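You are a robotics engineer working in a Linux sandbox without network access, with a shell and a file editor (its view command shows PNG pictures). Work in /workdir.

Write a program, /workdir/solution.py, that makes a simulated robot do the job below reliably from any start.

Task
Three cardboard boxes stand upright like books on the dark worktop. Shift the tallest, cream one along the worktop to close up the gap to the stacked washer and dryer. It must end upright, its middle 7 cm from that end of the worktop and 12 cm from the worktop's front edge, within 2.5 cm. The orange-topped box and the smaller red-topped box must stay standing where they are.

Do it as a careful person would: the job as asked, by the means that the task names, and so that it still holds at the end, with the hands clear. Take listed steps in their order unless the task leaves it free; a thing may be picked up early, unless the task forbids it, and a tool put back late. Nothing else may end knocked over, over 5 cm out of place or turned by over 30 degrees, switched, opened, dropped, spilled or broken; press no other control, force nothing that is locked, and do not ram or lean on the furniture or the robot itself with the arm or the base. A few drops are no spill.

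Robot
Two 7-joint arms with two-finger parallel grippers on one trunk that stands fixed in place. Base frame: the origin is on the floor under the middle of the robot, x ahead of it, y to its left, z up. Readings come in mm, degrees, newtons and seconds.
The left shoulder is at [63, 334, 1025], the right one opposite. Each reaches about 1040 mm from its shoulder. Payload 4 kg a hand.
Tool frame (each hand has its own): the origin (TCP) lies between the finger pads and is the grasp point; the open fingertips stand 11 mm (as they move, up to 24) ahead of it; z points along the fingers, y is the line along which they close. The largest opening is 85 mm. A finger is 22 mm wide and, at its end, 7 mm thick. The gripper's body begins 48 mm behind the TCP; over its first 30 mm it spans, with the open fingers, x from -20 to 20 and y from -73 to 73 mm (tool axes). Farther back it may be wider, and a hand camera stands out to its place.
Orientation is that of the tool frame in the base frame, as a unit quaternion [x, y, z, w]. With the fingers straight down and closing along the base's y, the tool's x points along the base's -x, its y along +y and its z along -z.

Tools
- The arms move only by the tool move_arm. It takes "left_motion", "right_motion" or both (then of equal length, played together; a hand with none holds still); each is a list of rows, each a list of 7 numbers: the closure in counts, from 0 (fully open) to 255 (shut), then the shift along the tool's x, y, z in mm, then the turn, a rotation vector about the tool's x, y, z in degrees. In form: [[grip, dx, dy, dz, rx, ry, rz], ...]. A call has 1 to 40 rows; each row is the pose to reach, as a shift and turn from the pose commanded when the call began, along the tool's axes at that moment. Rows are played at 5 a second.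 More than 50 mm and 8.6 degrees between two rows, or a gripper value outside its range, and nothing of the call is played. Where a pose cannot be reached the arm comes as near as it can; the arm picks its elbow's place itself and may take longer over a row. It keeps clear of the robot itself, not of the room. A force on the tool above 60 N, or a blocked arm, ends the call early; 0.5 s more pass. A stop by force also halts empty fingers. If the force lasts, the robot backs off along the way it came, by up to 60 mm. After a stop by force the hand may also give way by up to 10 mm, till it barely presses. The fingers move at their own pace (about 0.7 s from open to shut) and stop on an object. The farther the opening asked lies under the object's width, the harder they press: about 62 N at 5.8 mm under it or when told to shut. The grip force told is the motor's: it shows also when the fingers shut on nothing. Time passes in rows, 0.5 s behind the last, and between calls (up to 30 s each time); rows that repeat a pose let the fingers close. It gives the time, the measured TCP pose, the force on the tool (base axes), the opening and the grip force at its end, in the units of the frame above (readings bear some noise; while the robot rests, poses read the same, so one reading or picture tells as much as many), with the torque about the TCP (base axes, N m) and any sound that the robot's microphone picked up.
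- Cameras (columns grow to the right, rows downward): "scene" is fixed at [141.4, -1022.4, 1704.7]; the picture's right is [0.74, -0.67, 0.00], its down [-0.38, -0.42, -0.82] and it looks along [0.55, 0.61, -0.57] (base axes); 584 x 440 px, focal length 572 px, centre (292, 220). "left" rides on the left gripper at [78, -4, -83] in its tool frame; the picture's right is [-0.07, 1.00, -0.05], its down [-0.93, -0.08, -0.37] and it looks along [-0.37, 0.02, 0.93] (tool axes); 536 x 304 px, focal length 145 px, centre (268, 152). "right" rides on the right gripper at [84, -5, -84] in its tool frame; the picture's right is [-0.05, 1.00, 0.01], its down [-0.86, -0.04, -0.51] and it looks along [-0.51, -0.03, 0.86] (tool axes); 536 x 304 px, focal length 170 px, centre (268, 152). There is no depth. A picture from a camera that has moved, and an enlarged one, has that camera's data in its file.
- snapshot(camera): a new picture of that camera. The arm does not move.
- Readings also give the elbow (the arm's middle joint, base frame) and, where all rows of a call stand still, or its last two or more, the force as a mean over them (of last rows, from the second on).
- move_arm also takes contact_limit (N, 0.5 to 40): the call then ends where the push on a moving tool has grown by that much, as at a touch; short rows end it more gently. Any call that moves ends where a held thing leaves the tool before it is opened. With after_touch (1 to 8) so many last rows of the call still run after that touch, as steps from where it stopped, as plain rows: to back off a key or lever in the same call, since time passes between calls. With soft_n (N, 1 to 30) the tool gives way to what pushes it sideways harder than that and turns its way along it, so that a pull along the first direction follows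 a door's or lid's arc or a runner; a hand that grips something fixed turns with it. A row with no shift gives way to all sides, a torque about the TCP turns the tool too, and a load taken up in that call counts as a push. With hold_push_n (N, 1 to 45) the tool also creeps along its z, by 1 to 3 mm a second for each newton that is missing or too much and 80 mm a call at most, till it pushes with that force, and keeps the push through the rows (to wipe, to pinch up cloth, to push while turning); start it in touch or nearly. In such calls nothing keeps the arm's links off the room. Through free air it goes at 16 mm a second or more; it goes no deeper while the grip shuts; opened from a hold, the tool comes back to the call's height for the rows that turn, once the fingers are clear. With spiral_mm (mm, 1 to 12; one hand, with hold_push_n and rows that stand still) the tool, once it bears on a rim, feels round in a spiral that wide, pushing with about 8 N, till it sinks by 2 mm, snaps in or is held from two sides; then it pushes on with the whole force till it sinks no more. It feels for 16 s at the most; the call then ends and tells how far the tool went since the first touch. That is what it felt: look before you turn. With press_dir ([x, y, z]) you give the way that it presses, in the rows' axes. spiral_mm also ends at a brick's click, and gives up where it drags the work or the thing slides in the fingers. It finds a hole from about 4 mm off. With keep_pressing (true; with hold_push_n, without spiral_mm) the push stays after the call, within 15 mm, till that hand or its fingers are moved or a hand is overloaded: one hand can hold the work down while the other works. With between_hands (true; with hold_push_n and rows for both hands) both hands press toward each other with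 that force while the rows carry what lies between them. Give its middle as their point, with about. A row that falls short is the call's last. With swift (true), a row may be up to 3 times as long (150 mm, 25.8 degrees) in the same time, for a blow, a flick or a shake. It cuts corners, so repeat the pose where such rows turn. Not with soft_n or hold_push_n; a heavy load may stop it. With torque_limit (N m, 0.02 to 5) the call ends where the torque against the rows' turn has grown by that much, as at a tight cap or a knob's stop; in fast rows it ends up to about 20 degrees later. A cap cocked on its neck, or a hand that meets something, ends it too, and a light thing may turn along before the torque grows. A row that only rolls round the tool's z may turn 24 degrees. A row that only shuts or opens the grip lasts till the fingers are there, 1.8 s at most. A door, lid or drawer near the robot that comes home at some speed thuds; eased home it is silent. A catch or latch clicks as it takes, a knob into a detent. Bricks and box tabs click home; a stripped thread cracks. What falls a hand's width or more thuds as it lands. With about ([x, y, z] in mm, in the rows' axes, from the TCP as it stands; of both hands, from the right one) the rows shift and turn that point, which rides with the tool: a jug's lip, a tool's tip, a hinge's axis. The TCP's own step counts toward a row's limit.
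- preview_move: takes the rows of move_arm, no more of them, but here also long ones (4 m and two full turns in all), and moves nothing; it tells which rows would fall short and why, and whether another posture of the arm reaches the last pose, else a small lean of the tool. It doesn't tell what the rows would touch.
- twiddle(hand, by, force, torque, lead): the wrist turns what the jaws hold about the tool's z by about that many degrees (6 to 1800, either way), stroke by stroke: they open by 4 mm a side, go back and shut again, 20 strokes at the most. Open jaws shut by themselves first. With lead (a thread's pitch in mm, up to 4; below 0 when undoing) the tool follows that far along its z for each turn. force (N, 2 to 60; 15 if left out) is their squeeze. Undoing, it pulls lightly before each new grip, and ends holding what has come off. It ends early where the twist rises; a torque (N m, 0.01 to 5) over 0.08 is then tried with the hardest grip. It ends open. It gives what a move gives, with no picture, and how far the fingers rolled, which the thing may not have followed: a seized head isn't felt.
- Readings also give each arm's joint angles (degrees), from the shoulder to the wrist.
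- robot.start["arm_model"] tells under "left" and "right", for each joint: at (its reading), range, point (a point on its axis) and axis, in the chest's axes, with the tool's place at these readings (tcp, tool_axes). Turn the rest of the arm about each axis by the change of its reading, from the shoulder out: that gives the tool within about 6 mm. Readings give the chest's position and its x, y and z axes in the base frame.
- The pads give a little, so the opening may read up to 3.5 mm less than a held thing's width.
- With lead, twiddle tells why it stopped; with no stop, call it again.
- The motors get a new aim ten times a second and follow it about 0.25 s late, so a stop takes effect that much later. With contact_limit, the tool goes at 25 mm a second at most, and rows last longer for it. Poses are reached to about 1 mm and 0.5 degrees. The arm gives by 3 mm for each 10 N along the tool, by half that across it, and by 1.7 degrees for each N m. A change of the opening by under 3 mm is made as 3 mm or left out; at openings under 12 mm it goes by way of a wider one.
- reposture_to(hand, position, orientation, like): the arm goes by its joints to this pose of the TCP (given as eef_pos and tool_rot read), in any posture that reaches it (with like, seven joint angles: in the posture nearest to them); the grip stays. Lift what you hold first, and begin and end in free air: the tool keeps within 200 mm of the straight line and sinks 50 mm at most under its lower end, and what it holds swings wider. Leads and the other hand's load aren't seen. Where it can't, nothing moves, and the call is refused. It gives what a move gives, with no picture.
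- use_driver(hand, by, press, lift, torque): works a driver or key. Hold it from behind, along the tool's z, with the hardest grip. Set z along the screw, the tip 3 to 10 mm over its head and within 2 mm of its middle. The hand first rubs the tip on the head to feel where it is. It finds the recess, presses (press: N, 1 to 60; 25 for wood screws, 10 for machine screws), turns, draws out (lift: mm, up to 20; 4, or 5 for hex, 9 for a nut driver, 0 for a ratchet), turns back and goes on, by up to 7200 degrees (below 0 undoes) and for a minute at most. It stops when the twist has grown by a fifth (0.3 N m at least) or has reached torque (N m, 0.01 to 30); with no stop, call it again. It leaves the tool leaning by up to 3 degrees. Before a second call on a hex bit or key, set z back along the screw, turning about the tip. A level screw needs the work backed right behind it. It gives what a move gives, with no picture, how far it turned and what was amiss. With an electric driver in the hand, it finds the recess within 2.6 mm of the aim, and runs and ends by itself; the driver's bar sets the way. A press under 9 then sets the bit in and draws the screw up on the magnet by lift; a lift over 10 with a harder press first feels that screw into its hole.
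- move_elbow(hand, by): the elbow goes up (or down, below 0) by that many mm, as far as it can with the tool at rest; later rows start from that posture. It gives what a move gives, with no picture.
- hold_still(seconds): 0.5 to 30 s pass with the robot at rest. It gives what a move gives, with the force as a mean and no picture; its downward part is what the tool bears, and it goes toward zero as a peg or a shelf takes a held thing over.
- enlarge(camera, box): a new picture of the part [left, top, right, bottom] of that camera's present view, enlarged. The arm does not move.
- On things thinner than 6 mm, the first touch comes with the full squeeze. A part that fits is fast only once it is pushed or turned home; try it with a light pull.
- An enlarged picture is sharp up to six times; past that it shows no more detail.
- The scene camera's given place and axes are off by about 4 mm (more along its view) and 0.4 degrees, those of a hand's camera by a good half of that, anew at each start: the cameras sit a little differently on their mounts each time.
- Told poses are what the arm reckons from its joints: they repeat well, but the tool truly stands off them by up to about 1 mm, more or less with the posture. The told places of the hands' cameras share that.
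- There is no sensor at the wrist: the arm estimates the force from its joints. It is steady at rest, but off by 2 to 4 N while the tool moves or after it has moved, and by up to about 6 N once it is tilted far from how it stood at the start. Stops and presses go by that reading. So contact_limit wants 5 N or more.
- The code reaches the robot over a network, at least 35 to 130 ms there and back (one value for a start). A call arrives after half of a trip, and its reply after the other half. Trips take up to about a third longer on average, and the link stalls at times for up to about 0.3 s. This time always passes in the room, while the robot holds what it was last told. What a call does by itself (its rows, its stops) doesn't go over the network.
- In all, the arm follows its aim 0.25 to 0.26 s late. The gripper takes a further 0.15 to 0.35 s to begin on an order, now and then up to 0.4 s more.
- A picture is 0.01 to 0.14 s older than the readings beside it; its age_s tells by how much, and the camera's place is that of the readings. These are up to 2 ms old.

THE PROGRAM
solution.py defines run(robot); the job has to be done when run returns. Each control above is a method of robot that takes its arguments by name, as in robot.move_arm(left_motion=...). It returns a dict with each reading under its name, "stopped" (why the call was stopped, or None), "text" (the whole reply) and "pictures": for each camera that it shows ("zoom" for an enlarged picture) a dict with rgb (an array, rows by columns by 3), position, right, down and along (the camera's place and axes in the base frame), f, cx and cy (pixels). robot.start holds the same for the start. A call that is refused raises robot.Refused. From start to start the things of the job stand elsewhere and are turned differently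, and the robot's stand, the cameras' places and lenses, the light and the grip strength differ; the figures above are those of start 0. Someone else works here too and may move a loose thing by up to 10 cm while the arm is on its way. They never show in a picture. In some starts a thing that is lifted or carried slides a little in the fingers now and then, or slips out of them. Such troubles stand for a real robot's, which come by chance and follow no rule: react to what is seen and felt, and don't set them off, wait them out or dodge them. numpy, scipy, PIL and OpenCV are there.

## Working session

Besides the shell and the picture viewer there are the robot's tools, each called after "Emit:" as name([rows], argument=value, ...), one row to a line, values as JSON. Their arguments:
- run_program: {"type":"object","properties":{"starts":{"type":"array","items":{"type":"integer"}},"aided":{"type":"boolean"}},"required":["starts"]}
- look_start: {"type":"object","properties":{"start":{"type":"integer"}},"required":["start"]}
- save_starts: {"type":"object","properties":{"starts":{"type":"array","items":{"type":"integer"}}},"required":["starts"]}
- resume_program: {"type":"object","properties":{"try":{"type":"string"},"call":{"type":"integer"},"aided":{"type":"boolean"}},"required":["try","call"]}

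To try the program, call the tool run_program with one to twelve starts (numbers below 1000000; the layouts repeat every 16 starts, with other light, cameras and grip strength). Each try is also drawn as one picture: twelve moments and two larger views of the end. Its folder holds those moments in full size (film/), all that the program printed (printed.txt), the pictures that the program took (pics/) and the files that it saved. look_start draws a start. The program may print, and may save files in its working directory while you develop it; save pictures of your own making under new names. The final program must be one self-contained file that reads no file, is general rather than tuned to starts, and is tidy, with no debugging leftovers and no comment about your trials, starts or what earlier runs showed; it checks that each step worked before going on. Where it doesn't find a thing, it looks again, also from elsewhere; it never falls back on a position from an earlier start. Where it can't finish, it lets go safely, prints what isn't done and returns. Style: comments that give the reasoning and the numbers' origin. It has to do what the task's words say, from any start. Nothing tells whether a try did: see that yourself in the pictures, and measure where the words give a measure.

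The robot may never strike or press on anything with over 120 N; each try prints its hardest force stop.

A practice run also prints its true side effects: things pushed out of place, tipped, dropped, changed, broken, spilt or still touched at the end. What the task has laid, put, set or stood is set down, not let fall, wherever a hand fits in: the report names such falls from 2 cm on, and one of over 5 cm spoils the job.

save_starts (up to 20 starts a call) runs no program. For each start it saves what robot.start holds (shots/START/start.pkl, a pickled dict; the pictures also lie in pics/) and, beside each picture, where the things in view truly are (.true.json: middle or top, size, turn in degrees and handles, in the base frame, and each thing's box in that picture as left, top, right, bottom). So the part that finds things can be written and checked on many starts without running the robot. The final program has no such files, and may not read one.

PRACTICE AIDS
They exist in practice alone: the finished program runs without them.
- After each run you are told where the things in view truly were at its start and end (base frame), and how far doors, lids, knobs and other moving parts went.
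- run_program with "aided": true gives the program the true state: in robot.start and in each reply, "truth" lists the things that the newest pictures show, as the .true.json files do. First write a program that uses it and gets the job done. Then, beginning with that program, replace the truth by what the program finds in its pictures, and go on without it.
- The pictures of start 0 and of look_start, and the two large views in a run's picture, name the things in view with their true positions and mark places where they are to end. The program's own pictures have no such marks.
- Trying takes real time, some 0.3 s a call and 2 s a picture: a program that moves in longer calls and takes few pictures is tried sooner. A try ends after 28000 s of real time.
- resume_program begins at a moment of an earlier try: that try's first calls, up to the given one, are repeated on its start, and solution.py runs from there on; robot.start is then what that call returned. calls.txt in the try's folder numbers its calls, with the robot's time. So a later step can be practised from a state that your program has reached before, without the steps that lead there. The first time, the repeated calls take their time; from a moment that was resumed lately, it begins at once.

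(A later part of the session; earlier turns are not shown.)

```bash
cd /workdir && cat runs/013_start105/debug.txt | head -120; echo ------; cat runs/013_start110/debug.txt | head -80
```

```text
   mv l 2.9 [ 329.9  480.3 1179.6] [-0.1  0.3 -0.4] 0.28 F [1.3, 0.0, -1.7] w 85.2 0.0 [-28.  -0.   2.  82.   0.  98. 149.]  
   mv r 15.2 [ 400.3 -100.3 1299.5] [ 0.3 -0.3 -0.5] 0.26 F [-2.6, 3.7, -1.9] w 85.2 0.0 [ -34.   17. -125.   91.   69.   95.  -82.]  
   mv r 19.6 [ 457.4 -605.4 1209.7] [-0.5  0.6 -0.1] 0.23 F [-2.3, 2.4, 1.1] w 85.2 0.0 [ -88.   70. -146.   94.   78.   95.  -22.]  
 VIEW 0 []
   mv r 22.6 [ 458.6 -336.2 1210.2] [ 0.7 -0.2  0.4] 0.12 F [-2.9, 2.2, 0.0] w 85.2 0.0 [ -75.   45. -142.  110.   71.   85.  -64.]  
 VIEW 1 []
   mv r 25.1 [ 457.5  -65.7 1210.2] [-0.4  0.3  0.4] 0.14 F [-2.3, 1.2, 0.6] w 85.2 0.2 [ -53.   -4. -102.   94.   39.   57.  -65.]  
 VIEW 2 []
find Box(kind='cream', foot=array([ 734.9, -366.6,  903.7]), yaw=np.float64(-10.093529576977078), scale=np.float64(0.9414833395528913)) (66366, [0.87, 0.87, 0.87, 0.58])
find Box(kind='orange', foot=array([775.1, -55. , 903.7]), yaw=np.float64(-50.21742603905532), scale=np.float64(0.9389911695667869)) (30352, [0.89, 0.89, 0.89, 0.89])
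find Box(kind='red', foot=array([ 856. , -648.1,  905.4]), yaw=np.float64(16.435523781772826), scale=np.float64(0.934225770041163)) (13921, [0.91, 0.91, 0.91, 0.76])
   mv r 34.9 [ 676.3  -34.5 1203.7] [ 0.  -0.2  0.6] 0.37 F [-2.7, 1.2, 0.7] w 85.2 0.1 [-139.  -40. -134.   31.  -25.   87.  -11.]  
 VIEW 3 []
corner Worktop(corner=array([727. , 176.9, 903.7]), yaw=np.float64(-5.0))
   mv r 36.3 [ 672.9  -69.3 1203.4] [-0.3 -0.1  0.3] 0.2 F [-0.2, 2.9, -0.5] w 85.2 0.1 [-139.  -36. -135.   39.  -23.   83.   -7.]  
 VIEW 4 []
corner Worktop(corner=array([727. , 176.9, 903.7]), yaw=np.float64(-5.0))
   mv r 37.5 [ 669.9 -103.9 1203.1] [-0.3  0.1 -0. ] 0.2 F [-1.8, 3.6, 0.6] w 85.2 0.0 [-139.  -33. -134.   45.  -23.   80.   -3.]  
 VIEW 5 []
corner Worktop(corner=array([726.9, 175.9, 903.7]), yaw=np.float64(-5.0))
rough Worktop(corner=array([706.8, 175.6, 905. ]), yaw=np.float64(-5.0)) fine Worktop(corner=array([727. , 176.9, 903.7]), yaw=np.float64(-5.0))
   mv r 40.9 [ 540.6 -332.  1173.2] [ 0.2 -0.   0.2] 0.21 F [-3.3, 3.5, -0.8] w 85.2 0.0 [-116.   13. -134.  119.   74.   31.  -78.]  
   mv r 44.1 [ 540.6 -332.  1173.2] [ 0.2 -0.   0.2] 0.31 F [-3.7, 3.4, -0.1] w 85.2 0.1 [ -57.   46. -125.  119.   96.   88.  -87.]  
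 VIEW 6 []
   look cream (array([ 734.3, -366.8,  903.7]), -10.0) (0.95, 6.3)
   look orange (array([774.9, -56.2, 903.7]), -50.3) (1.0, 6.3)
   look red (array([ 855.5, -649.2,  905.4]), 16.0) (0.96, 6.9)
   mv r 50.2 [ 637.8 -350.5 1115.4] [ 0.  -0.8 -0.1] 0.2 F [-5.0, 3.8, 1.7] w 85.2 0.0 [ -50.   55. -107.  115.  111.   81.  -86.]  
 VIEW 7 []
   look cream (array([ 734.5, -366.4,  903.7]), -10.0) (0.95, 6.3)
   look orange (array([775.5, -56.2, 903.7]), -51.0) (0.85, 5.6)
   look red (array([ 855.7, -648.4,  905.4]), 15.5) (0.96, 6.9)
   mv r 54.7 [ 702.8 -361.  1078.2] [ 0.8 -0.4  0.2] 0.21 F [-5.1, 1.9, -0.2] w 85.2 0.0 [-45.  62. -99. 108. 120.  77. -83.]  
 VIEW 8 []
   look cream (array([ 735.2, -366.5,  903.7]), -9.6) (0.97, 5.3)
   look orange (array([775.9, -55.9, 903.7]), -50.5) (0.76, 3.8)
   look red (array([ 855.7, -647.5,  905.4]), 14.7) (0.97, 6.9)
   mv r 57.0 [ 702.5 -361.1 1078.3] [ 0.5 -0.5  0.3] 0.21 F [-4.9, 1.8, -0.4] w 47.2 0.2 [-45.  62. -99. 108. 120.  77. -83.]  
   mv r 58.4 [ 702.4 -361.  1078.5] [ 0.4 -0.4  0.5] 0.15 F [-5.2, 2.4, -0.6] w 42.0 20.2 [-46.  61. -99. 108. 120.  77. -83.]  
 VIEW 9 []
   look orange (array([776.1, -56. , 903.7]), -50.7) (0.75, 3.8)
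   look red (array([ 855.6, -647.5,  905.4]), 14.9) (0.97, 6.9)
   inhand [-0.2 -1.5] [0.97, 2.98]
leg [  55.5 -540.5   -5. ] [  55. -465.   -6.] gap 22.0 depth 55.0 195.0
   mv r 62.8 [ 708.8 -285.5 1080.4] [ 0.7 -0.8  0.4] 0.07 F [-3.7, 1.1, -2.3] w 42.0 20.3 [-33.  59. -95. 104. 119.  83. -89.]  
 VIEW 10 []
   look orange (array([775.2, -55.8, 903.7]), -51.3) (0.88, 5.2)
   look red (array([ 855.5, -647.4,  905.4]), 17.3) (0.93, 6.9)
   inhand [ 0.4 -2.3] [0.99, 3.18]
leg [  55. -465.   -6.] [ 100. -395.    0.] gap 22.0 depth 55.0 195.0
   mv r 67.8 [ 758.8 -222.4 1081.1] [0.2 0.  1.1] 0.26 F [-3.8, 3.2, -1.1] w 41.5 19.0 [-25.  62. -93.  94. 121.  78. -82.]  
 VIEW 11 []
   look orange (array([775.2, -55.8, 903.7]), -51.3) (0.88, 3.2)
   look red (array([ 855.5, -647.4,  905.4]), 17.3) (1.0, 1.8)
   inhand [-7.2 -0.8] [0.98, 2.58]
leg [ 100. -395.   -0.] [ 174.2 -320.     0. ] gap 22.0 depth 100.0 195.0
   mv r 73.3 [ 838.7 -153.9 1081. ] [-0.3  0.3  1. ] 0.07 F [-5.2, 1.5, 0.1] w 41.5 19.6 [-10.  65. -87.  73. 122.  73. -75.]  
 VIEW 12 []
   look orange (array([775.2, -55.8, 903.7]), -51.3) (0.0, 0.0)
   look red (array([ 855.5, -647.4,  905.4]), 17.3) (0.0, 0.0)
   inhand [-8.5 -1.3] [1.0, 2.38]
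   mv r 74.2 [ 838.7 -154.3 1080.8] [-0.3 -0.1  3.8] 0.33 F [-3.7, 1.9, 3.7] w 41.5 19.4 [-11.  65. -87.  73. 122.  73. -75.]  
   mv r 76.4 [ 838.8 -154.3 1080.8] [-0.2 -0.1  3.8] 0.33 F [-3.6, 1.3, -0.3] w 68.5 0.1 [-11.  65. -87.  73. 122.  73. -75.]  
   mv r 78.3 [ 774.4 -148.3 1114.7] [0.1 0.2 0.2] 0.33 F [-3.0, 3.9, -0.6] w 68.5 0.1 [-13.  60. -91.  83. 119.  80. -80.]  
   mv r 79.7 [ 674.9 -140.  1171.6] [-0.2 -0.2 -0.4] 0.33 F [-2.3, 3.6, -2.0] w 85.2 0.0 [-16.  50. -98.  93. 110.  89. -85.]  
   mv r 80.5 [ 676.4 -139.7 1173. ] [ 0.6  0.2 -0. ] 0.26 F [-4.9, 2.0, -1.4] w 85.2 0.0 [-15.  50. -98.  92. 110.  89. -84.]  
 VIEW 13 []
   look cream (array([ 864.9, -158.7,  903.7]), -5.0) (0.95, 6.3)
   look orange (array([774.6, -54.9, 903.7]), -50.2) (1.0, 4.8)
   look red (array([ 855.2, -647.8,  905.4]), 16.6) (0.97, 5.4)
   mv r 86.2 [ 767.3 -149.  1115.3] [-0.   1.1 -0.2] 0.24 F [-4.5, 1.4, 0.1] w 85.2 0.2 [-14.  59. -91.  84. 118.  80. -80.]  
 VIEW 14 []
   look cream (array([ 865.2, -158.5,  903.7]), -5.0) (0.95, 6.3)
   look orange (array([774.6, -54.9, 903.7]), -50.2) (0.99, 2.5)
   look red (array([ 855.2, -647.8,  905.4]), 16.6) (1.0, 1.0)
   mv r 90.4 [ 832.4 -155.5 1077.3] [ 0.2  0.1 -0.7] 0.23 F [-5.1, 3.1, -1.0] w 85.2 0.1 [-11.  65. -86.  75. 122.  73. -76.]  
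 VIEW 15 []
   look cream (array([ 865.7, -158.2,  903.7]), -5.0) (0.97, 5.3)
   look orange (array([774.6, -54.9, 903.7]), -50.2) (0.0, 0.0)
   look red (array([ 855.2, -647.8,  905.4]), 16.6) (0.0, 0.0)
   mv r 92.5 [ 832.5 -155.4 1078.3] [0.3 0.2 0.3] 0.34 F [-4.8, 3.1, -0.9] w 47.2 0.1 [-11.  65. -86.  75. 122.  73. -76.]  
   mv r 94.0 [ 832.3 -155.3 1078.4] [0.1 0.3 0.4] 0.34 F [-6.0, 3.4, -0.1] w 42.0 18.2 [-11.  65. -86.  75. 122.  73. -76.]  
   mv r 96.1 [ 832.  -155.5 1078.5] [-0.2  0.1  0.5] 0.25 F [-3.8, 2.9, 2.1] w 41.2 53.3 [-11.  65. -86.  75. 122.  73. -76.]  
 VIEW 16 []
   look orange (array([774.6, -54.9, 903.7]), -50.2) (0.0, 0.0)
   look red (array([ 855.2, -647.8,  905.4]), 16.6) (0.0, 0.0)
   inhand [-0.9 -0.2] [0.98, 3.24]
leg [ 167.3 -322.    -0. ] [ 195. -245.    0.] gap 22.0 depth 120.0 195.0
   mv r 100.6 [ 867.   -81.2 1079.7] [ 0.5  0.1 -0.3] 0.19 F [-3.9, 2.2, -2.3] w 41.2 53.5 [  2.  67. -84.  58. 123.  72. -71.]  
 VIEW 17 []
   look orange (array([774.6, -54.9, 903.7]), -50.2) (0.0, 0.0)
   look red (array([ 855.2, -647.8,  905.4]), 16.6) (0.0, 0.0)
   inhand [ 0.6 -0.9] [0.99, 3.38]
leg [ 195. -245.   -0.] [ 178.4 -170.     0. ] gap 22.0 depth 120.0 195.0
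   mv r 104.8 [ 856.4   -5.2 1079.3] [-0.1 -0.1 -0.7] 0.19 F [-2.9, 2.3, -2.4] w 41.2 52.9 [ 13.  68. -81.  48. 124.  74. -70.]  
 VIEW 18 []
   look orange (array([774.6, -54.9, 903.7]), -50.2) (0.0, 0.0)
   look red (array([ 855.2, -647.8,  905.4]), 16.6) (0.0, 0.0)
   inhand [-0.1 -1.1] [1.0, 3.78]
leg [ 178.4 -170.    -0. ] [122.9 -95.    0. ] gap 22.0 depth 120.0 178.0
   mv r 109.7 [ 807.7   75.2 1079.1] [-0.   0.8 -0.9] 0.19 F [-3.8, 2.6, -1.3] w 41.2 53.2 [ 23.  68. -79.  45. 124.  79. -74.]  
 VIEW 19 []
   look orange (array([774.6, -54.9, 903.7]), -50.2) (0.91, 2.2)
   look red (array([ 855.2, -647.8,  905.4]), 16.6) (0.0, 0.0)
   inhand [ 0.1 -0.4] [0.99, 3.98]
leg [122.9 -95.   -0. ] [120. -70.   0.] gap 22.0 depth 120.0 123.0
   mv r 112.1 [ 807.5   99.5 1078.9] [ 0.5 -0.1 -1.1] 0.23 F [-3.9, 2.3, -3.2] w 41.2 52.7 [ 27.  70. -80.  38. 126.  78. -71.]  
   mv r 112.9 [ 806.8   99.9 1078.6] [-0.2  0.3  1.6] 0.21 F [-2.8, 3.4, 0.7] w 41.2 53.4 [ 27.  70. -79.  38. 126.  78. -72.]  
   mv r 114.7 [ 806.9  100.1 1076.6] [-0.1  0.5 -0.4] 0.21 F [-3.9, 3.5, 1.1] w 68.5 0.0 [ 27.  70. -79.  39. 126.  78. -72.]  
   mv r 115.8 [ 742.7  104.2 1114.4] [ 0.4 -1.  -0.1] 0.27 F [-2.7, 3.6, -0.5] w 68.0 0.1 [ 26.  65. -81.  50. 124.  87. -77.]  
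   mv r 117.2 [ 642.8  114.2 1172. ] [-0.3  0.3 -0. ] 0.39 F [-3.5, 2.9, -1.7] w 85.2 0.2 [ 29.  57. -83.  58. 119.  99. -82.]  
   mv r 118.0 [ 643.9  114.5 1172.8] [ 0.3  0.6 -0.2] 0.21 F [-3.1, 2.4, -1.4] w 85.2 0.0 [ 29.  57. -83.  58. 119.  98. -81.]  
 VIEW 20 []
   look cream (array([840.6,  95.1, 903.7]), -5.0) (0.95, 6.3)
   look orange (array([775.2, -55. , 903.7]), -50.4) (1.0, 5.5)
   look red (array([ 855.2, -647.8,  905.4]), 16.6) (0.0, 0.0)
Done: the cream box stands 72 mm from the worktop's end and 120 mm from its front edge.
------
   mv l 3.0 [ 329.9  480.  1179.8] [-0.1  0.  -0.2] 0.0 F [-1.8, -1.9, -0.7] w 85.2 0.0 [  1.  -1.  30.  83.   1.  98. 149.]  
   mv r 15.3 [ 400.1 -100.4 1300.1] [ 0.1 -0.4  0.1] 0.03 F [1.3, -0.7, -1.9] w 85.2 0.0 [ -35.   17. -125.   91.   69.   94.  -82.]  
   mv r 19.7 [ 468.3 -602.6 1221.7] [0.6 0.7 0.6] 0.06 F [0.7, 0.0, 0.1] w 85.2 0.0 [ -88.   70. -146.   94.   79.   92.  -22.]  
 VIEW 0 []
   mv r 22.7 [ 467.8 -333.5 1221.1] [ 0.1 -0.2  0. ] 0.06 F [1.6, -1.1, -1.2] w 85.2 0.1 [ -75.   45. -142.  111.   74.   83.  -65.]  
 VIEW 1 []
   mv r 25.2 [ 467.5  -63.5 1221.6] [-0.2 -0.2  0.5] 0.2 F [1.2, -2.0, -0.7] w 85.2 0.1 [ -54.   -4. -104.   95.   42.   55.  -67.]  
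 VIEW 2 []
find Box(kind='cream', foot=array([ 770.6, -145.8,  903.8]), yaw=np.float64(-23.33042158068948), scale=np.float64(0.9968856905565852)) (82636, [0.91, 0.91, 0.91, 0.91])
find Box(kind='orange', foot=array([741.4,  -2.7, 905. ]), yaw=np.float64(41.2637990844258), scale=np.float64(0.9937399923147852)) (9685, [0.92, 0.92, 0.92, 0.92])
find Box(kind='red', foot=array([ 859.9, -535. ,  901.2]), yaw=np.float64(56.7139218817748), scale=np.float64(1.000120900490285)) (22804, [0.88, 0.88, 0.89, 0.89])
   mv r 36.3 [ 682.3   -5.9 1210.3] [-0.6  0.  -0.1] 0.15 F [1.1, -0.8, -0.1] w 85.2 0.0 [-139.  -40. -139.   30.  -22.   84.  -10.]  
 VIEW 3 []
corner Worktop(corner=array([703.2, 200.6, 903.8]), yaw=np.float64(-0.5))
   mv r 37.7 [ 681.8  -40.8 1210.2] [-0.5  0.1 -0.2] 0.14 F [0.1, 1.1, -0.1] w 85.2 0.1 [-138.  -37. -138.   38.  -22.   80.   -6.]  
 VIEW 4 []
corner Worktop(corner=array([702.2, 200.6, 903.8]), yaw=np.float64(-0.5))
   mv r 39.2 [ 681.4  -75.6 1210.8] [-0.3  0.3  0.4] 0.14 F [1.1, 0.0, -0.3] w 85.2 0.1 [-139.  -34. -136.   43.  -23.   78.   -2.]  
 VIEW 5 []
corner Worktop(corner=array([702.2, 199.6, 903.8]), yaw=np.float64(-0.5))
rough Worktop(corner=array([686.2, 200.9, 905. ]), yaw=np.float64(-1.0)) fine Worktop(corner=array([702.2, 200.6, 903.8]), yaw=np.float64(-0.5))
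   mv r 42.4 [ 586.4  -66.7 1184.7] [-0.2 -0.2  0.5] 0.36 F [2.8, -0.2, -1.5] w 85.2 0.0 [ -88.  -41. -100.   80.    7.   49.  -57.]  
 VIEW 6 []
   look cream (array([ 773.6, -148. ,  903.8]), -23.8) (0.95, 6.3)
   look orange (array([743.7,  -4.7, 905. ]), 41.0) (0.95, 5.8)
   look red (array([ 863.5, -539.9,  901.2]), 62.1) (0.94, 6.9)
   mv r 48.5 [ 681.3 -107.8 1126.3] [-0.1 -0.4 -0.4] 0.21 F [0.4, 0.1, -1.2] w 85.2 0.1 [-105.  -46. -108.   80.    1.   36.  -53.]  
 VIEW 7 []
   look cream (array([ 773.3, -148.6,  903.8]), -23.4) (0.96, 6.3)
   look orange (array([743.7,  -4.7, 905. ]), 41.0) (1.0, 3.2)
   look red (array([ 863.2, -538.6,  901.2]), 56.0) (0.89, 6.9)
   mv r 52.8 [ 740.5 -134.7 1089. ] [ 0.1 -0.4 -0.2] 0.33 F [1.8, -0.2, -0.7] w 85.2 0.0 [-116.  -48. -115.   77.    1.   31.  -53.]  
 VIEW 8 []
   look cream (array([ 773.9, -149.6,  903.8]), -22.9) (0.96, 4.1)
   look orange (array([743.7,  -4.7, 905. ]), 41.0) (0.99, 1.1)
   look red (array([ 862.1, -537.5,  901.2]), 57.3) (0.82, 6.9)
   mv r 55.0 [ 740.6 -135.  1089.1] [ 0.2 -0.7 -0.1] 0.33 F [1.1, -0.7, -0.5] w 50.4 0.4 [-116.  -48. -115.   77.    1.   31.  -53.]  
   mv r 56.6 [ 740.8 -134.7 1089.4] [ 0.4 -0.4  0.2] 0.22 F [1.1, -1.6, 0.1] w 44.8 18.4 [-116.  -48. -115.   77.    1.   30.  -53.]  
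   mv r 58.2 [ 740.8 -134.7 1089.4] [ 0.4 -0.4  0.2] 0.22 F [1.2, -0.8, -1.3] w 44.4 36.3 [-116.  -48. -115.   78.    1.   30.  -53.]  
 VIEW 9 []
   look orange (array([743.7,  -4.7, 905. ]), 41.0) (1.0, 1.1)
   look red (array([ 861.7, -537.5,  901.2]), 60.5) (0.86, 6.9)
   inhand [-0.4  3.2] [0.98, 2.84]
leg [  75.  -348.9  -22.9] [ 130. -295.    0.] gap 22.0 depth 75.0 185.0
   mv r 63.1 [ 792.8  -95.6 1089.7] [-0.1 -0.4 -1.5] 0.49 F [0.6, -2.8, -2.8] w 44.4 36.3 [-134.  -38. -142.   79.    4.   13.  -31.]  
 VIEW 10 []
   look orange (array([743.7,  -4.7, 905. ]), 41.0) (1.0, 0.6)
   look red (array([ 861.7, -537.5,  901.2]), 60.5) (0.68, 2.5)
   inhand [-1.3  3.2] [0.92, 3.04]
leg [ 130. -295.   -0.] [ 184.8 -220.     0. ] gap 22.0 depth 120.0 185.0
   mv r 68.0 [ 848.2  -19.8 1089.6] [-0.1  0.9 -1.6] 0.48 F [0.8, -1.7, -2.6] w 44.4 36.2 [-136.  -50. -142.   56.    0.   26.  -33.]  
 VIEW 11 []
   look orange (array([743.7,  -4.7, 905. ]), 41.0) (0.0, 0.0)
   look red (array([ 861.7, -537.5,  901.2]), 60.5) (0.0, 0.0)
   inhand [-0.8  3.5] [0.94, 3.04]
leg [ 184.8 -220.    -0. ] [ 179.7 -145.     0. ] gap 22.0 depth 120.0 185.0
   mv r 72.1 [ 844.3   54.4 1089.8] [ 0.4  0.1 -1.4] 0.28 F [0.5, -2.5, -4.7] w 44.4 36.5 [-133.  -56. -140.   44.    1.   35.  -40.]  
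 VIEW 12 []
   look orange (array([743.7,  -4.7, 905. ]), 41.0) (0.0, 0.0)
   look red (array([ 861.7, -537.5,  901.2]), 60.5) (0.0, 0.0)
   inhand [-0.4  3.6] [0.95, 3.04]
leg [ 179.7 -145.    -0. ] [120. -70.   0.] gap 22.0 depth 120.0 180.0
   mv r 77.3 [ 784.6  129.  1094.1] [-0.3 -0.8  2.9] 0.33 F [4.1, -3.8, 1.6] w 44.8 43.8 [-124.  -57. -135.   41.    4.   41.  -48.]  
   mv r 78.1 [ 784.7  129.1 1094. ] [-0.2 -0.7  5.8] 0.26 F [3.8, -3.7, 5.2] w 44.8 43.3 [-124.  -57. -135.   42.    4.   41.  -48.]  
   mv r 80.5 [ 784.7  129.1 1094.1] [0.  0.  0.1] 0.0 F [3.1, -1.3, -0.7] w 70.8 0.2 [-123.  -57. -135.   42.    4.   41.  -48.]  
   mv r 81.8 [ 719.5  130.3 1125.6] [-0.1  0.6 -5.6] 0.11 F [1.7, -2.0, -1.9] w 70.8 0.0 [-114.  -51. -130.   53.    5.   40.  -49.]  
   mv r 82.7 [ 720.2  128.9 1131.4] [ 0.6 -0.8  0.2] 0.23 F [1.0, -2.2, -3.1] w 70.8 0.0 [-114.  -50. -130.   52.    5.   41.  -48.]  
   mv r 84.2 [ 620.4  130.1 1189.5] [ 0.7 -0.4  1.2] 0.23 F [1.1, -0.5, -0.5] w 84.8 0.1 [-100.  -42. -124.   61.   10.   46.  -52.]  
   mv r 85.0 [ 621.9  131.3 1184.5] [0.7 0.  0.3] 0.29 F [2.8, -1.7, 0.9] w 84.8 0.1 [-100.  -42. -125.   61.    9.   46.  -52.]  
 VIEW 13 []
   look cream (array([821.6, 130.4, 903.8]), -1.5) (0.96, 6.3)
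   look orange (array([743.4,  -2.3, 905. ]), 41.0) (0.98, 5.1)
   look red (array([ 861.7, -537.5,  901.2]), 60.5) (0.89, 3.2)
Done: the cream box stands 69 mm from the worktop's end and 120 mm from its front edge.
```

```bash
cd /workdir && wc dev.py && sed -n 1,420p dev.py
```

```text
  872  5506 43108 dev.py
"""Shift the cream box along the worktop to its place beside the washer and dryer.

The right hand's camera measures the worktop's corner and the three boxes. The
right hand then takes the cream box by its upper front corner, which stands
above the other two, and slides it round them on a planned route. It looks
again before the grip, after every leg of the route and after letting go, and
takes hold anew until the box is seen standing at its place.

Lengths are in mm, angles in degrees and forces in N, in the robot's base frame
unless they are given as (depth, along, turn); see Worktop for those.
"""
from contextlib import suppress
from dataclasses import dataclass, replace

import cv2
import numpy as np
from scipy.ndimage import gaussian_filter1d
from scipy.optimize import least_squares
from scipy.sparse import csr_matrix
from scipy.sparse.csgraph import dijkstra
from scipy.spatial.transform import Rotation

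UP = np.array([0.0, 0.0, 1.0])

# The task: 12 cm from the front edge and 7 cm from the end, within 2.5 cm.
# The cameras' mounts may put a measure 1 cm out, so a much smaller miss is corrected.
GOAL = np.array([120.0, -70.0, 0.0])
TOLERANCE, NEAR_ENOUGH = 25.0, 7.0

# Width, thickness and height of these kinds of box; each box's own scale is measured.
NOMINAL_SIZE = {
    "cream": np.array([100.0, 45.0, 200.0]),
    "orange": np.array([100.0, 50.0, 150.0]),
    "red": np.array([80.0, 40.0, 130.0]),
}
GOOD_FIT = 0.65  # a box's true outline has a merit near 0.9, a chance one about 0.5

# The kitchen's fittings, as measured in the worktop's frame: the oven's door,
# its knobs (they stand out to the right of KNOB_ALONG), the dryer's side and front.
OVEN_DEPTH = 272.0
KNOB_DEPTH, KNOB_ALONG = 245.0, -540.0
DRYER_ALONG, DRYER_DEPTH = 25.0, -20.0
LEAST_GAP = 8.0  # a little more than the error in a box's place
SAFE_DEPTH = 25.0  # a box whose middle is this far in from the edge stands by itself

# The right arm, from its model. Upper arm and forearm make 734 mm; the elbow stays a little bent.
SHOULDER = np.array([58.0, -332.0, 1025.0])
WRIST_REACH, WRIST_TO_TCP = 726.0, 310.0
FULL_OPENING = 85.0
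HAND_HALF_WIDTH = 73.0

# Pitched down by 30 degrees, the hand's body stays above the other boxes and
# its camera before the oven's handle. The grip point lies this far in from the
# box's front and down from its top: the pads are then wholly on the box, and
# its corner is 1 cm short of the finger links, which begin 29 mm behind the TCP.
GRIP_PITCH = 30.0
GRIP_INSET, GRIP_DROP = 14.0, 14.0
STAND_OFF = 190.0  # back along the fingers: from here the whole box and its neighbours show
LAST_LOOK = 75.0  # from here the fingertips are still 4 cm short of it
SKIM = 2.0  # the hand takes the box's weight by this much, so that drag at its foot can't tip it
LEG = 20  # steps of the route between two looks, about 1 dm
SQUEEZE = 20.0  # four times the box's weight of up to 5 N
TOUCH = 14.0  # well over the force reading's error of up to 6 N plus the box's weight

# Free places, 2 dm short of the furniture. The right arm begins with its elbow
# a little to the outside, from where its joints' ranges cover the whole worktop.
LEFT_PARK = np.array([330.0, 480.0, 1180.0])
READY = np.array([400.0, -100.0, 1300.0])
READY_POSTURE = [-35, 17, -125, 91, 69, 95, -82]
# With the upper arm near the vertical, small moves of the hand whirl the shoulder
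# about. At this height of the elbow it leans by 45 degrees.
ELBOW_HEIGHT = 1320.0

# Rows of places for the camera, as (x, z, pitch, each y). All are before the
# worktop and above the boxes; the later rows are for what the first one misses.
SURVEYS = [(450, 1330, 62, (-600, -330, -60)),
           (480, 1360, 66, (-700, -450, -200, 0)),
           (420, 1300, 58, (-520, -270, -20))]


class Trouble(Exception):
    """The job can't go on; the message says why."""


def heading(yaw):
    """Level unit vector(s) at yaw degrees from the x axis."""
    a = np.radians(yaw)
    return np.stack([np.cos(a), np.sin(a), np.zeros_like(a)], -1)


def half_turn(angle):
    """The angle within +-90 degrees: a box is the same after half a turn."""
    return (angle + 90.0) % 180.0 - 90.0


# ---------------------------------------------------------------- the things

@dataclass(frozen=True)
class Worktop:
    """The worktop's frame: origin at its front corner next to the washer.

    'depth' runs in from the front edge, 'along' runs toward the washer, so it
    is negative all over the worktop.
    """
    corner: np.ndarray
    yaw: float

    def point(self, depth, along, height=0.0):
        depth, along, height = (np.asarray(v, float)[..., None] for v in (depth, along, height))
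        return self.corner + depth * heading(self.yaw) + along * heading(self.yaw + 90) + height * UP

    def place(self, point):
        offset = point - self.corner
        return offset @ heading(self.yaw), offset @ heading(self.yaw + 90)

    def pose(self, box):
        """A box as (depth, along, turn)."""
        return np.array([*self.place(box.foot), half_turn(box.yaw - self.yaw)])


# Only the middle of the search for the corner, which spans 14 cm and 12 degrees to each side.
SEARCH_MIDDLE = Worktop(np.array([680.0, 190.0, 905.0]), 0.0)


@dataclass(frozen=True)
class Box:
    """An upright box: the middle of its foot, the heading of its width, its scale."""
    kind: str
    foot: np.ndarray
    yaw: float
    scale: float

    @property
    def size(self):
        return NOMINAL_SIZE[self.kind] * self.scale

    def hides(self, eye, points):
        """Which points lie behind this box (grown by 3 mm), as seen from eye."""
        axes = np.stack([heading(self.yaw), heading(self.yaw + 90), UP], 1)
        start = (eye - self.foot - UP * self.size[2] / 2) @ axes
        ray = (points - eye) @ axes + 1e-9
        half = self.size / 2 + 3.0
        a, b = (-half - start) / ray, (half - start) / ray
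        enter, leave = np.minimum(a, b).max(-1), np.maximum(a, b).min(-1)
        return (enter < leave) & (enter < 1) & (leave > 0)


# A unit box: corners 0-3 at the foot and 4-7 at the top; faces 0-3 are the
# sides, 4 the top and 5 the foot. Each edge is listed with the faces it parts.
CORNERS = np.array([[x, y, z] for z in (0, 1) for x, y in ((-.5, -.5), (.5, -.5), (.5, .5), (-.5, .5))])
FACE_NORMALS = np.array([[0, -1, 0], [1, 0, 0], [0, 1, 0], [-1, 0, 0], [0, 0, 1], [0, 0, -1]], float)
FACE_CORNER = [0, 1, 2, 3, 4, 0]
EDGES = np.array([[i + 4, (i + 1) % 4 + 4, i, 4] for i in range(4)]
                 + [[i, i + 4, i, (i - 1) % 4] for i in range(4)]
                 + [[i, (i + 1) % 4, i, 5] for i in range(4)])


# ------------------------------------------------------------------ pictures

class View:
    """One picture with its camera; gripper is (TCP, tool axes, opening) if that shows in it."""

    def __init__(self, picture, gripper=None):
        self.rgb = cv2.GaussianBlur(np.asarray(picture["rgb"], np.float32), (0, 0), 0.6)
        # Steps in the logarithm are alike in light and shade; the offset tames the grain.
        self.log = np.log(self.rgb + 20.0)
        self.eye = np.asarray(picture["position"], float)
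        self.axes = np.stack([picture["right"], picture["down"], picture["along"]], 1)
        self.f = picture["f"]
        self.centre = np.array([picture["cx"], picture["cy"]]) - 0.5
        self.clear = np.zeros(self.rgb.shape[:2], np.float32)
        self.clear[2:-2, 2:-2] = 1
        if gripper is not None:
            self._mask_gripper(*gripper)

    def _mask_gripper(self, tcp, axes, opening):
        """Blank the fingers, their linkages and the body, each the hull of (+-x, y, z) points."""
        inner = opening / 2
        tip = 13 + 13 * np.sqrt(max(0.0, 1 - opening / 85))  # fingertips advance as they shut
        finger = [(13, y, z) for y in (inner - 1, inner + 11) for z in (tip, tip - 42)]
        linkage = [(21, inner - 4, tip - 42), (16, inner + 28, tip - 42), (21, 77, -62), (21, 0, -70)]
        body = [(25, 0, -46), (25, 45, -46), (39, 0, -66), (39, 45, -66)]
        for part in (finger, linkage, body):
            for side in (-1, 1):
                points = np.array([(s * x, side * y, z) for x, y, z in part for s in (-1, 1)])
                hull = cv2.convexHull(self.project(tcp + points @ axes.T).round().astype(np.int32))
                cv2.fillConvexPoly(self.clear, hull, 0)

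    def depth(self, points):
        return np.maximum((points - self.eye) @ self.axes[:, 2], 1.0)

    def project(self, points):
        return self.centre + self.f * ((points - self.eye) @ self.axes[:, :2]) / self.depth(points)[..., None]

    @staticmethod
    def sample(image, pixels):
        """Bilinear samples at any array of pixels (folded, as remap takes only 32767 rows)."""
        flat = pixels.reshape(-1, 2).astype(np.float32)
        folded = np.pad(flat, ((0, 1024 - len(flat) % 1024), (0, 0))).reshape(-1, 1024, 2)
        values = cv2.remap(image, folded, None, cv2.INTER_LINEAR, borderMode=cv2.BORDER_REPLICATE)
        return values.reshape((-1,) + image.shape[2:])[:len(flat)].reshape(pixels.shape[:-1] + image.shape[2:])

    def shows(self, points, boxes=()):
        """Which points are in the picture and behind neither the gripper nor one of the boxes."""
        seen = self.sample(self.clear, self.project(points)) > 0.99
        for box in boxes:
            seen &= ~box.hides(self.eye, points)
        return seen

    def grey(self, points):
        return self.sample(self.rgb, self.project(points)).mean(-1)


# ------------------------------------------------------- finding the worktop

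def find_rim(views, grid, boxes):
    """Where the dark top ends in a grid of points whose rows step outward by 1 mm.

    Gives the row and the sharpness of the step there, which is 0 if there is no rim.
    """
    grey = np.concatenate([np.where(v.shows(grid, boxes), v.grey(grid), np.nan) for v in views], 1)
    rows = np.flatnonzero(np.isfinite(grey).sum(1) >= 0.3 * grid.shape[1])
    if len(rows) < 0.7 * len(grid):
        return 0, 0.0
    # A low percentile of each row overlooks the light things that stand on the top.
    profile = np.interp(np.arange(len(grid)), rows, np.nanpercentile(grey[rows], 35, axis=1))
    # The top's shading stays within a third; what lies beyond it is about twice as light.
    light = profile > 1.5 * np.percentile(profile, 10)
    parting = int(np.argmax(np.cumsum(np.where(light, -1, 1))))
    if not 30 < parting < len(grid) - 15 or light[parting:parting + 40].mean() < 0.6:
        return 0, 0.0
    # The dryer's side is shaded over its first 4 cm, so the rim itself may come that much sooner.
    rise = np.gradient(grey, axis=0)
    slope = gaussian_filter1d(np.nansum(rise, 1) / np.maximum(np.isfinite(rise).sum(1), 0.3 * grid.shape[1]), 1.5)
    first = max(parting - 45, 0)
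    rim = first + int(np.argmax(slope[first:parting + 10]))
    return rim, slope[rim]


def measure_worktop(views, guess, span, yaw_span, boxes=()):
    """Correct a guess of the worktop's frame, by up to the spans; None if a rim isn't seen.

    The front edge is the line with the sharpest step. The end is square to it
    and is taken from the last view, the nearest to it.
    """
    outward = np.arange(-span - 60, span + 60, 1.0)
    stretch = np.arange(-span - 20, -span - 720, -8.0)
    trials = [Worktop(guess.corner, guess.yaw + turn) for turn in np.linspace(-yaw_span, yaw_span, 25)]
    rims = [find_rim(views, trial.point(-outward[:, None], stretch), boxes) for trial in trials]
    best = np.argmax([sharpness for _, sharpness in rims])
    edge, edge_sharpness = rims[best]
    front = Worktop(trials[best].point(-outward[edge], 0), trials[best].yaw)
    end, end_sharpness = find_rim(views[-1:], front.point(np.arange(30, 230, 4.0), outward[:, None]), boxes)
    if min(edge_sharpness, end_sharpness) <= 0:
        return None
    return Worktop(front.point(0, outward[end]), front.yaw)


# --------------------------------------------------------- finding the boxes

def top_colour_mask(view, kind, worktop):
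    """Pixels that may belong to that box's top: its hue, and much lighter than the worktop."""
    strip = worktop.point(np.arange(10, 250, 10.0)[:, None], np.arange(-10, -950, -10.0))
    greys = view.grey(strip)[view.shows(strip)]
    dark = np.percentile(greys if greys.size > 50 else view.rgb, 35)
    r, g, b = np.moveaxis(view.rgb, -1, 0)
    value = view.rgb.max(-1) + 1
    saturation = 1 - view.rgb.min(-1) / value
    if kind == "cream":
        return ((saturation < 0.45) & (value > 1.9 * dark)).astype(np.float32)
    hue = (g - b) / np.maximum(r - b, 1)  # 0 is red, 1 yellow; the tops lie near 0.1 and 0.5
    low, high = (0.3, 0.8) if kind == "orange" else (-0.3, 0.3)
    return ((saturation > 0.4) & (value > 1.3 * dark) & (r > b) & (hue > low) & (hue < high)).astype(np.float32)


def outline(view, feet, yaws, sizes, count):
    """Points on the 12 edges of many boxes, their normals in the picture and the edges' weights.

    An edge of the silhouette weighs 1, a hidden one 0, and one between two
    seen faces little, as those may be of one shade.
    """
    axes = np.stack([heading(yaws), heading(yaws + 90), np.broadcast_to(UP, feet.shape)], 1)
    corners = feet[:, None] + (CORNERS * sizes[:, None]) @ axes
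    facing = ((FACE_NORMALS @ axes) * (view.eye - corners[:, FACE_CORNER])).sum(-1) > 0
    weight = np.array([0, 1, 0.3])[facing[:, EDGES[:, 2]].astype(int) + facing[:, EDGES[:, 3]]]
    start, end = corners[:, EDGES[:, 0]], corners[:, EDGES[:, 1]]
    run = view.project(end) - view.project(start)
    normal = run[..., ::-1] * [1, -1] / (np.linalg.norm(run, axis=-1, keepdims=True) + 1e-6)
    share = np.linspace(0.12, 0.88, count)[:, None]
    points = start[:, :, None] + share * (end - start)[:, :, None]
    return points, np.broadcast_to(normal[:, :, None], points.shape[:-1] + (2,)), weight[..., None]


def edge_support(views, feet, yaws, sizes, slack, others=()):
    """For many boxes: the share of their outline that has a colour step within slack mm of it,
    and how many edges' worth of outline is in sight."""
    found, sought = np.zeros(len(feet)), np.zeros(len(feet))
    for view in views:
        points, normal, weight = outline(view, feet, yaws, sizes, 5)
        pixels = view.project(points)
        reach = normal * np.clip(slack * view.f / view.depth(points), 1.5, 12)[..., None]
        step = np.abs(view.sample(view.log, pixels + reach) - view.sample(view.log, pixels - reach)).max(-1)
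        weight = weight * view.shows(points, others) / 5
        # The worktop's mottling gives steps under 0.1, a box against it well over 0.4.
        found += (weight * np.clip((step - 0.07) / 0.3, 0, 1)).sum((1, 2))
        sought += weight.sum((1, 2))
    return found / np.maximum(sought, 1e-6), sought


def box_support(views, box, others=()):
    share, edges = edge_support(views, box.foot[None], np.array([box.yaw]), box.size[None], 2.0, others)
    return share[0], edges[0]


def match_edges(view, box, reach, others):
    """Pair points of the box's outline with the nearest strong colour step within reach mm.

    Gives the points in the unit box, their normals, the matched pixels and weights.
    """
    points, normal, weight = outline(view, box.foot[None], np.array([box.yaw]), box.size[None], 8)
    weight = weight * view.shows(points, others)
    points, normal, weight = points[weight > 0], normal[weight > 0], weight[weight > 0]
    span = np.linspace(-1, 1, 41)
    offsets = np.clip(reach * view.f / view.depth(points), 1.5, 20)[:, None] * span
    pixels = view.project(points)[:, None] + offsets[..., None] * normal[:, None]
    across = normal[:, None] * 0.8
    step = np.linalg.norm(view.sample(view.rgb, pixels + across) - view.sample(view.rgb, pixels - across), axis=-1)
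    step *= view.sample(view.clear, pixels) > 0.99
    best = np.argmax(step * (1 - 0.4 * span ** 2), 1)
    each = np.arange(len(points))
    weight = weight * np.clip((step[each, best] - 10) / 40, 0, 1) * (np.abs(span[best]) < 1)
    axes = np.stack([heading(box.yaw), heading(box.yaw + 90), UP], 1)
    return (points - box.foot) @ axes / box.size, normal, pixels[each, best], np.sqrt(weight)


def fit_box(views, box, others=(), free_height=False):
    """Pull a box onto the edges in the pictures. Its foot's height and its scale need several views."""
    def changed(p):
        lift, growth = p[3:] if free_height else (0, 0)
        return Box(box.kind, box.foot + [p[0], p[1], lift], box.yaw + p[2], box.scale + growth / 100)

    def misfit(p):
        trial = changed(p)
        axes = np.stack([heading(trial.yaw), heading(trial.yaw + 90), UP])
        gaps = [weight * ((view.project(trial.foot + unit * trial.size @ axes) - pixels) * normal).sum(-1)
                for view, (unit, normal, pixels, weight) in zip(views, matches)]
        return np.concatenate(gaps + [0.05 * p])  # what the pictures don't show stays as it is

    for reach in (9, 7, 5, 4, 3):
        matches = [match_edges(view, box, reach, others) for view in views]
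        box = changed(least_squares(misfit, np.zeros(5 if free_height else 3), loss="soft_l1",
                                    f_scale=0.5, max_nfev=10).x)
    return box


def merit(share, edges):
    """Support of an outline, discounted where little of it is seen: a few edges may fit by chance."""
    return share * edges / (edges + 1)


def find_box(views, kind, worktop, others=(), known=None):
    """Search the strip before the oven for a box; None if nothing fits well.

    Places where a top of the right colour would stand out are ranked by their
    outline, and the best few are fitted. The strip ends short of the mirror
    images in the oven's door. A known box lends its height and scale, so that
    one view is enough, and is sought only as far as someone may have moved it.
    """
    grid = worktop.point(np.arange(-20, 290, 4.0)[:, None], np.arange(0, -1120, -4.0)).reshape(-1, 3)
    if known is None:
        sizings = [(0.96 + 0.02 * k, worktop.corner[2] + 6.0 * k) for k in range(-2, 3)]
    else:
        sizings = [(known.scale, known.foot[2])]
        grid = grid[np.linalg.norm((grid - known.foot)[:, :2], axis=1) < 130]
    masks = [top_colour_mask(view, kind, worktop) for view in views]

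    def coloured(points):
        """Share of each set of points that is seen in the top's colour."""
        seen = [view.shows(points, others) for view in views]
        hits = sum((s * view.sample(mask, view.project(points))).sum(-1)
                   for view, mask, s in zip(views, masks, seen))
        return hits / np.maximum(sum(s.sum(-1) for s in seen), 0.6 * points.shape[-2])

    inside = np.array([[x, y, 1] for x in (-0.36, 0, 0.36) for y in (-0.2, 0.2)])
    around = 65 * heading(np.arange(0, 360, 45.0))  # just outside any of the tops
    trials = []
    for scale, height in sizings:
        size = NOMINAL_SIZE[kind] * scale
        grid[:, 2] = height
        feet = grid[coloured(grid[:, None] + UP * size[2]) > 0.6]
        feet = feet[coloured(feet[:, None] + UP * size[2] + around) < 0.65]
        for yaw in np.arange(-90, 90, 7.5):
            share = coloured(feet[:, None] + inside * size @ np.stack([heading(yaw), heading(yaw + 90), UP]))
            trials += [(*foot, yaw, scale, s) for foot, s in zip(feet[share > 0.7], share[share > 0.7])]
    if not trials:
        return None

    trials = np.array(trials)
    rank = np.concatenate([
        part[:, 5] * merit(*edge_support(views, part[:, :3], part[:, 3],
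                                         NOMINAL_SIZE[kind] * part[:, 4:5], 5.0, others))
        for part in np.array_split(trials, len(trials) // 4000 + 1)])
    fits = []
    for _ in range(4):
        if rank.max() < 0.3:
            break
        best = trials[np.argmax(rank)]
        rank[(np.linalg.norm(trials[:, :2] - best[:2], axis=1) < 14)
             & (np.abs(half_turn(trials[:, 3] - best[3])) < 20)] = 0
        box = fit_box(views, Box(kind, best[:3], best[3], best[4]), others, free_height=known is None)
        if 0.85 < box.scale < 1.1:
            fits.append((merit(*box_support(views, box, others)), box))
    score, box = max(fits, key=lambda fit: fit[0], default=(0, None))
    global LAST; LAST=(len(trials),[round(float(f[0]),2) for f in fits]) #DBG
    return box if score > GOOD_FIT else None


def follow_box(view, box, worktop, others):
    """Where a known box is in a new view: as it was if that is out of sight, None if it is gone."""
    stayed = fit_box([view], box, others)
```

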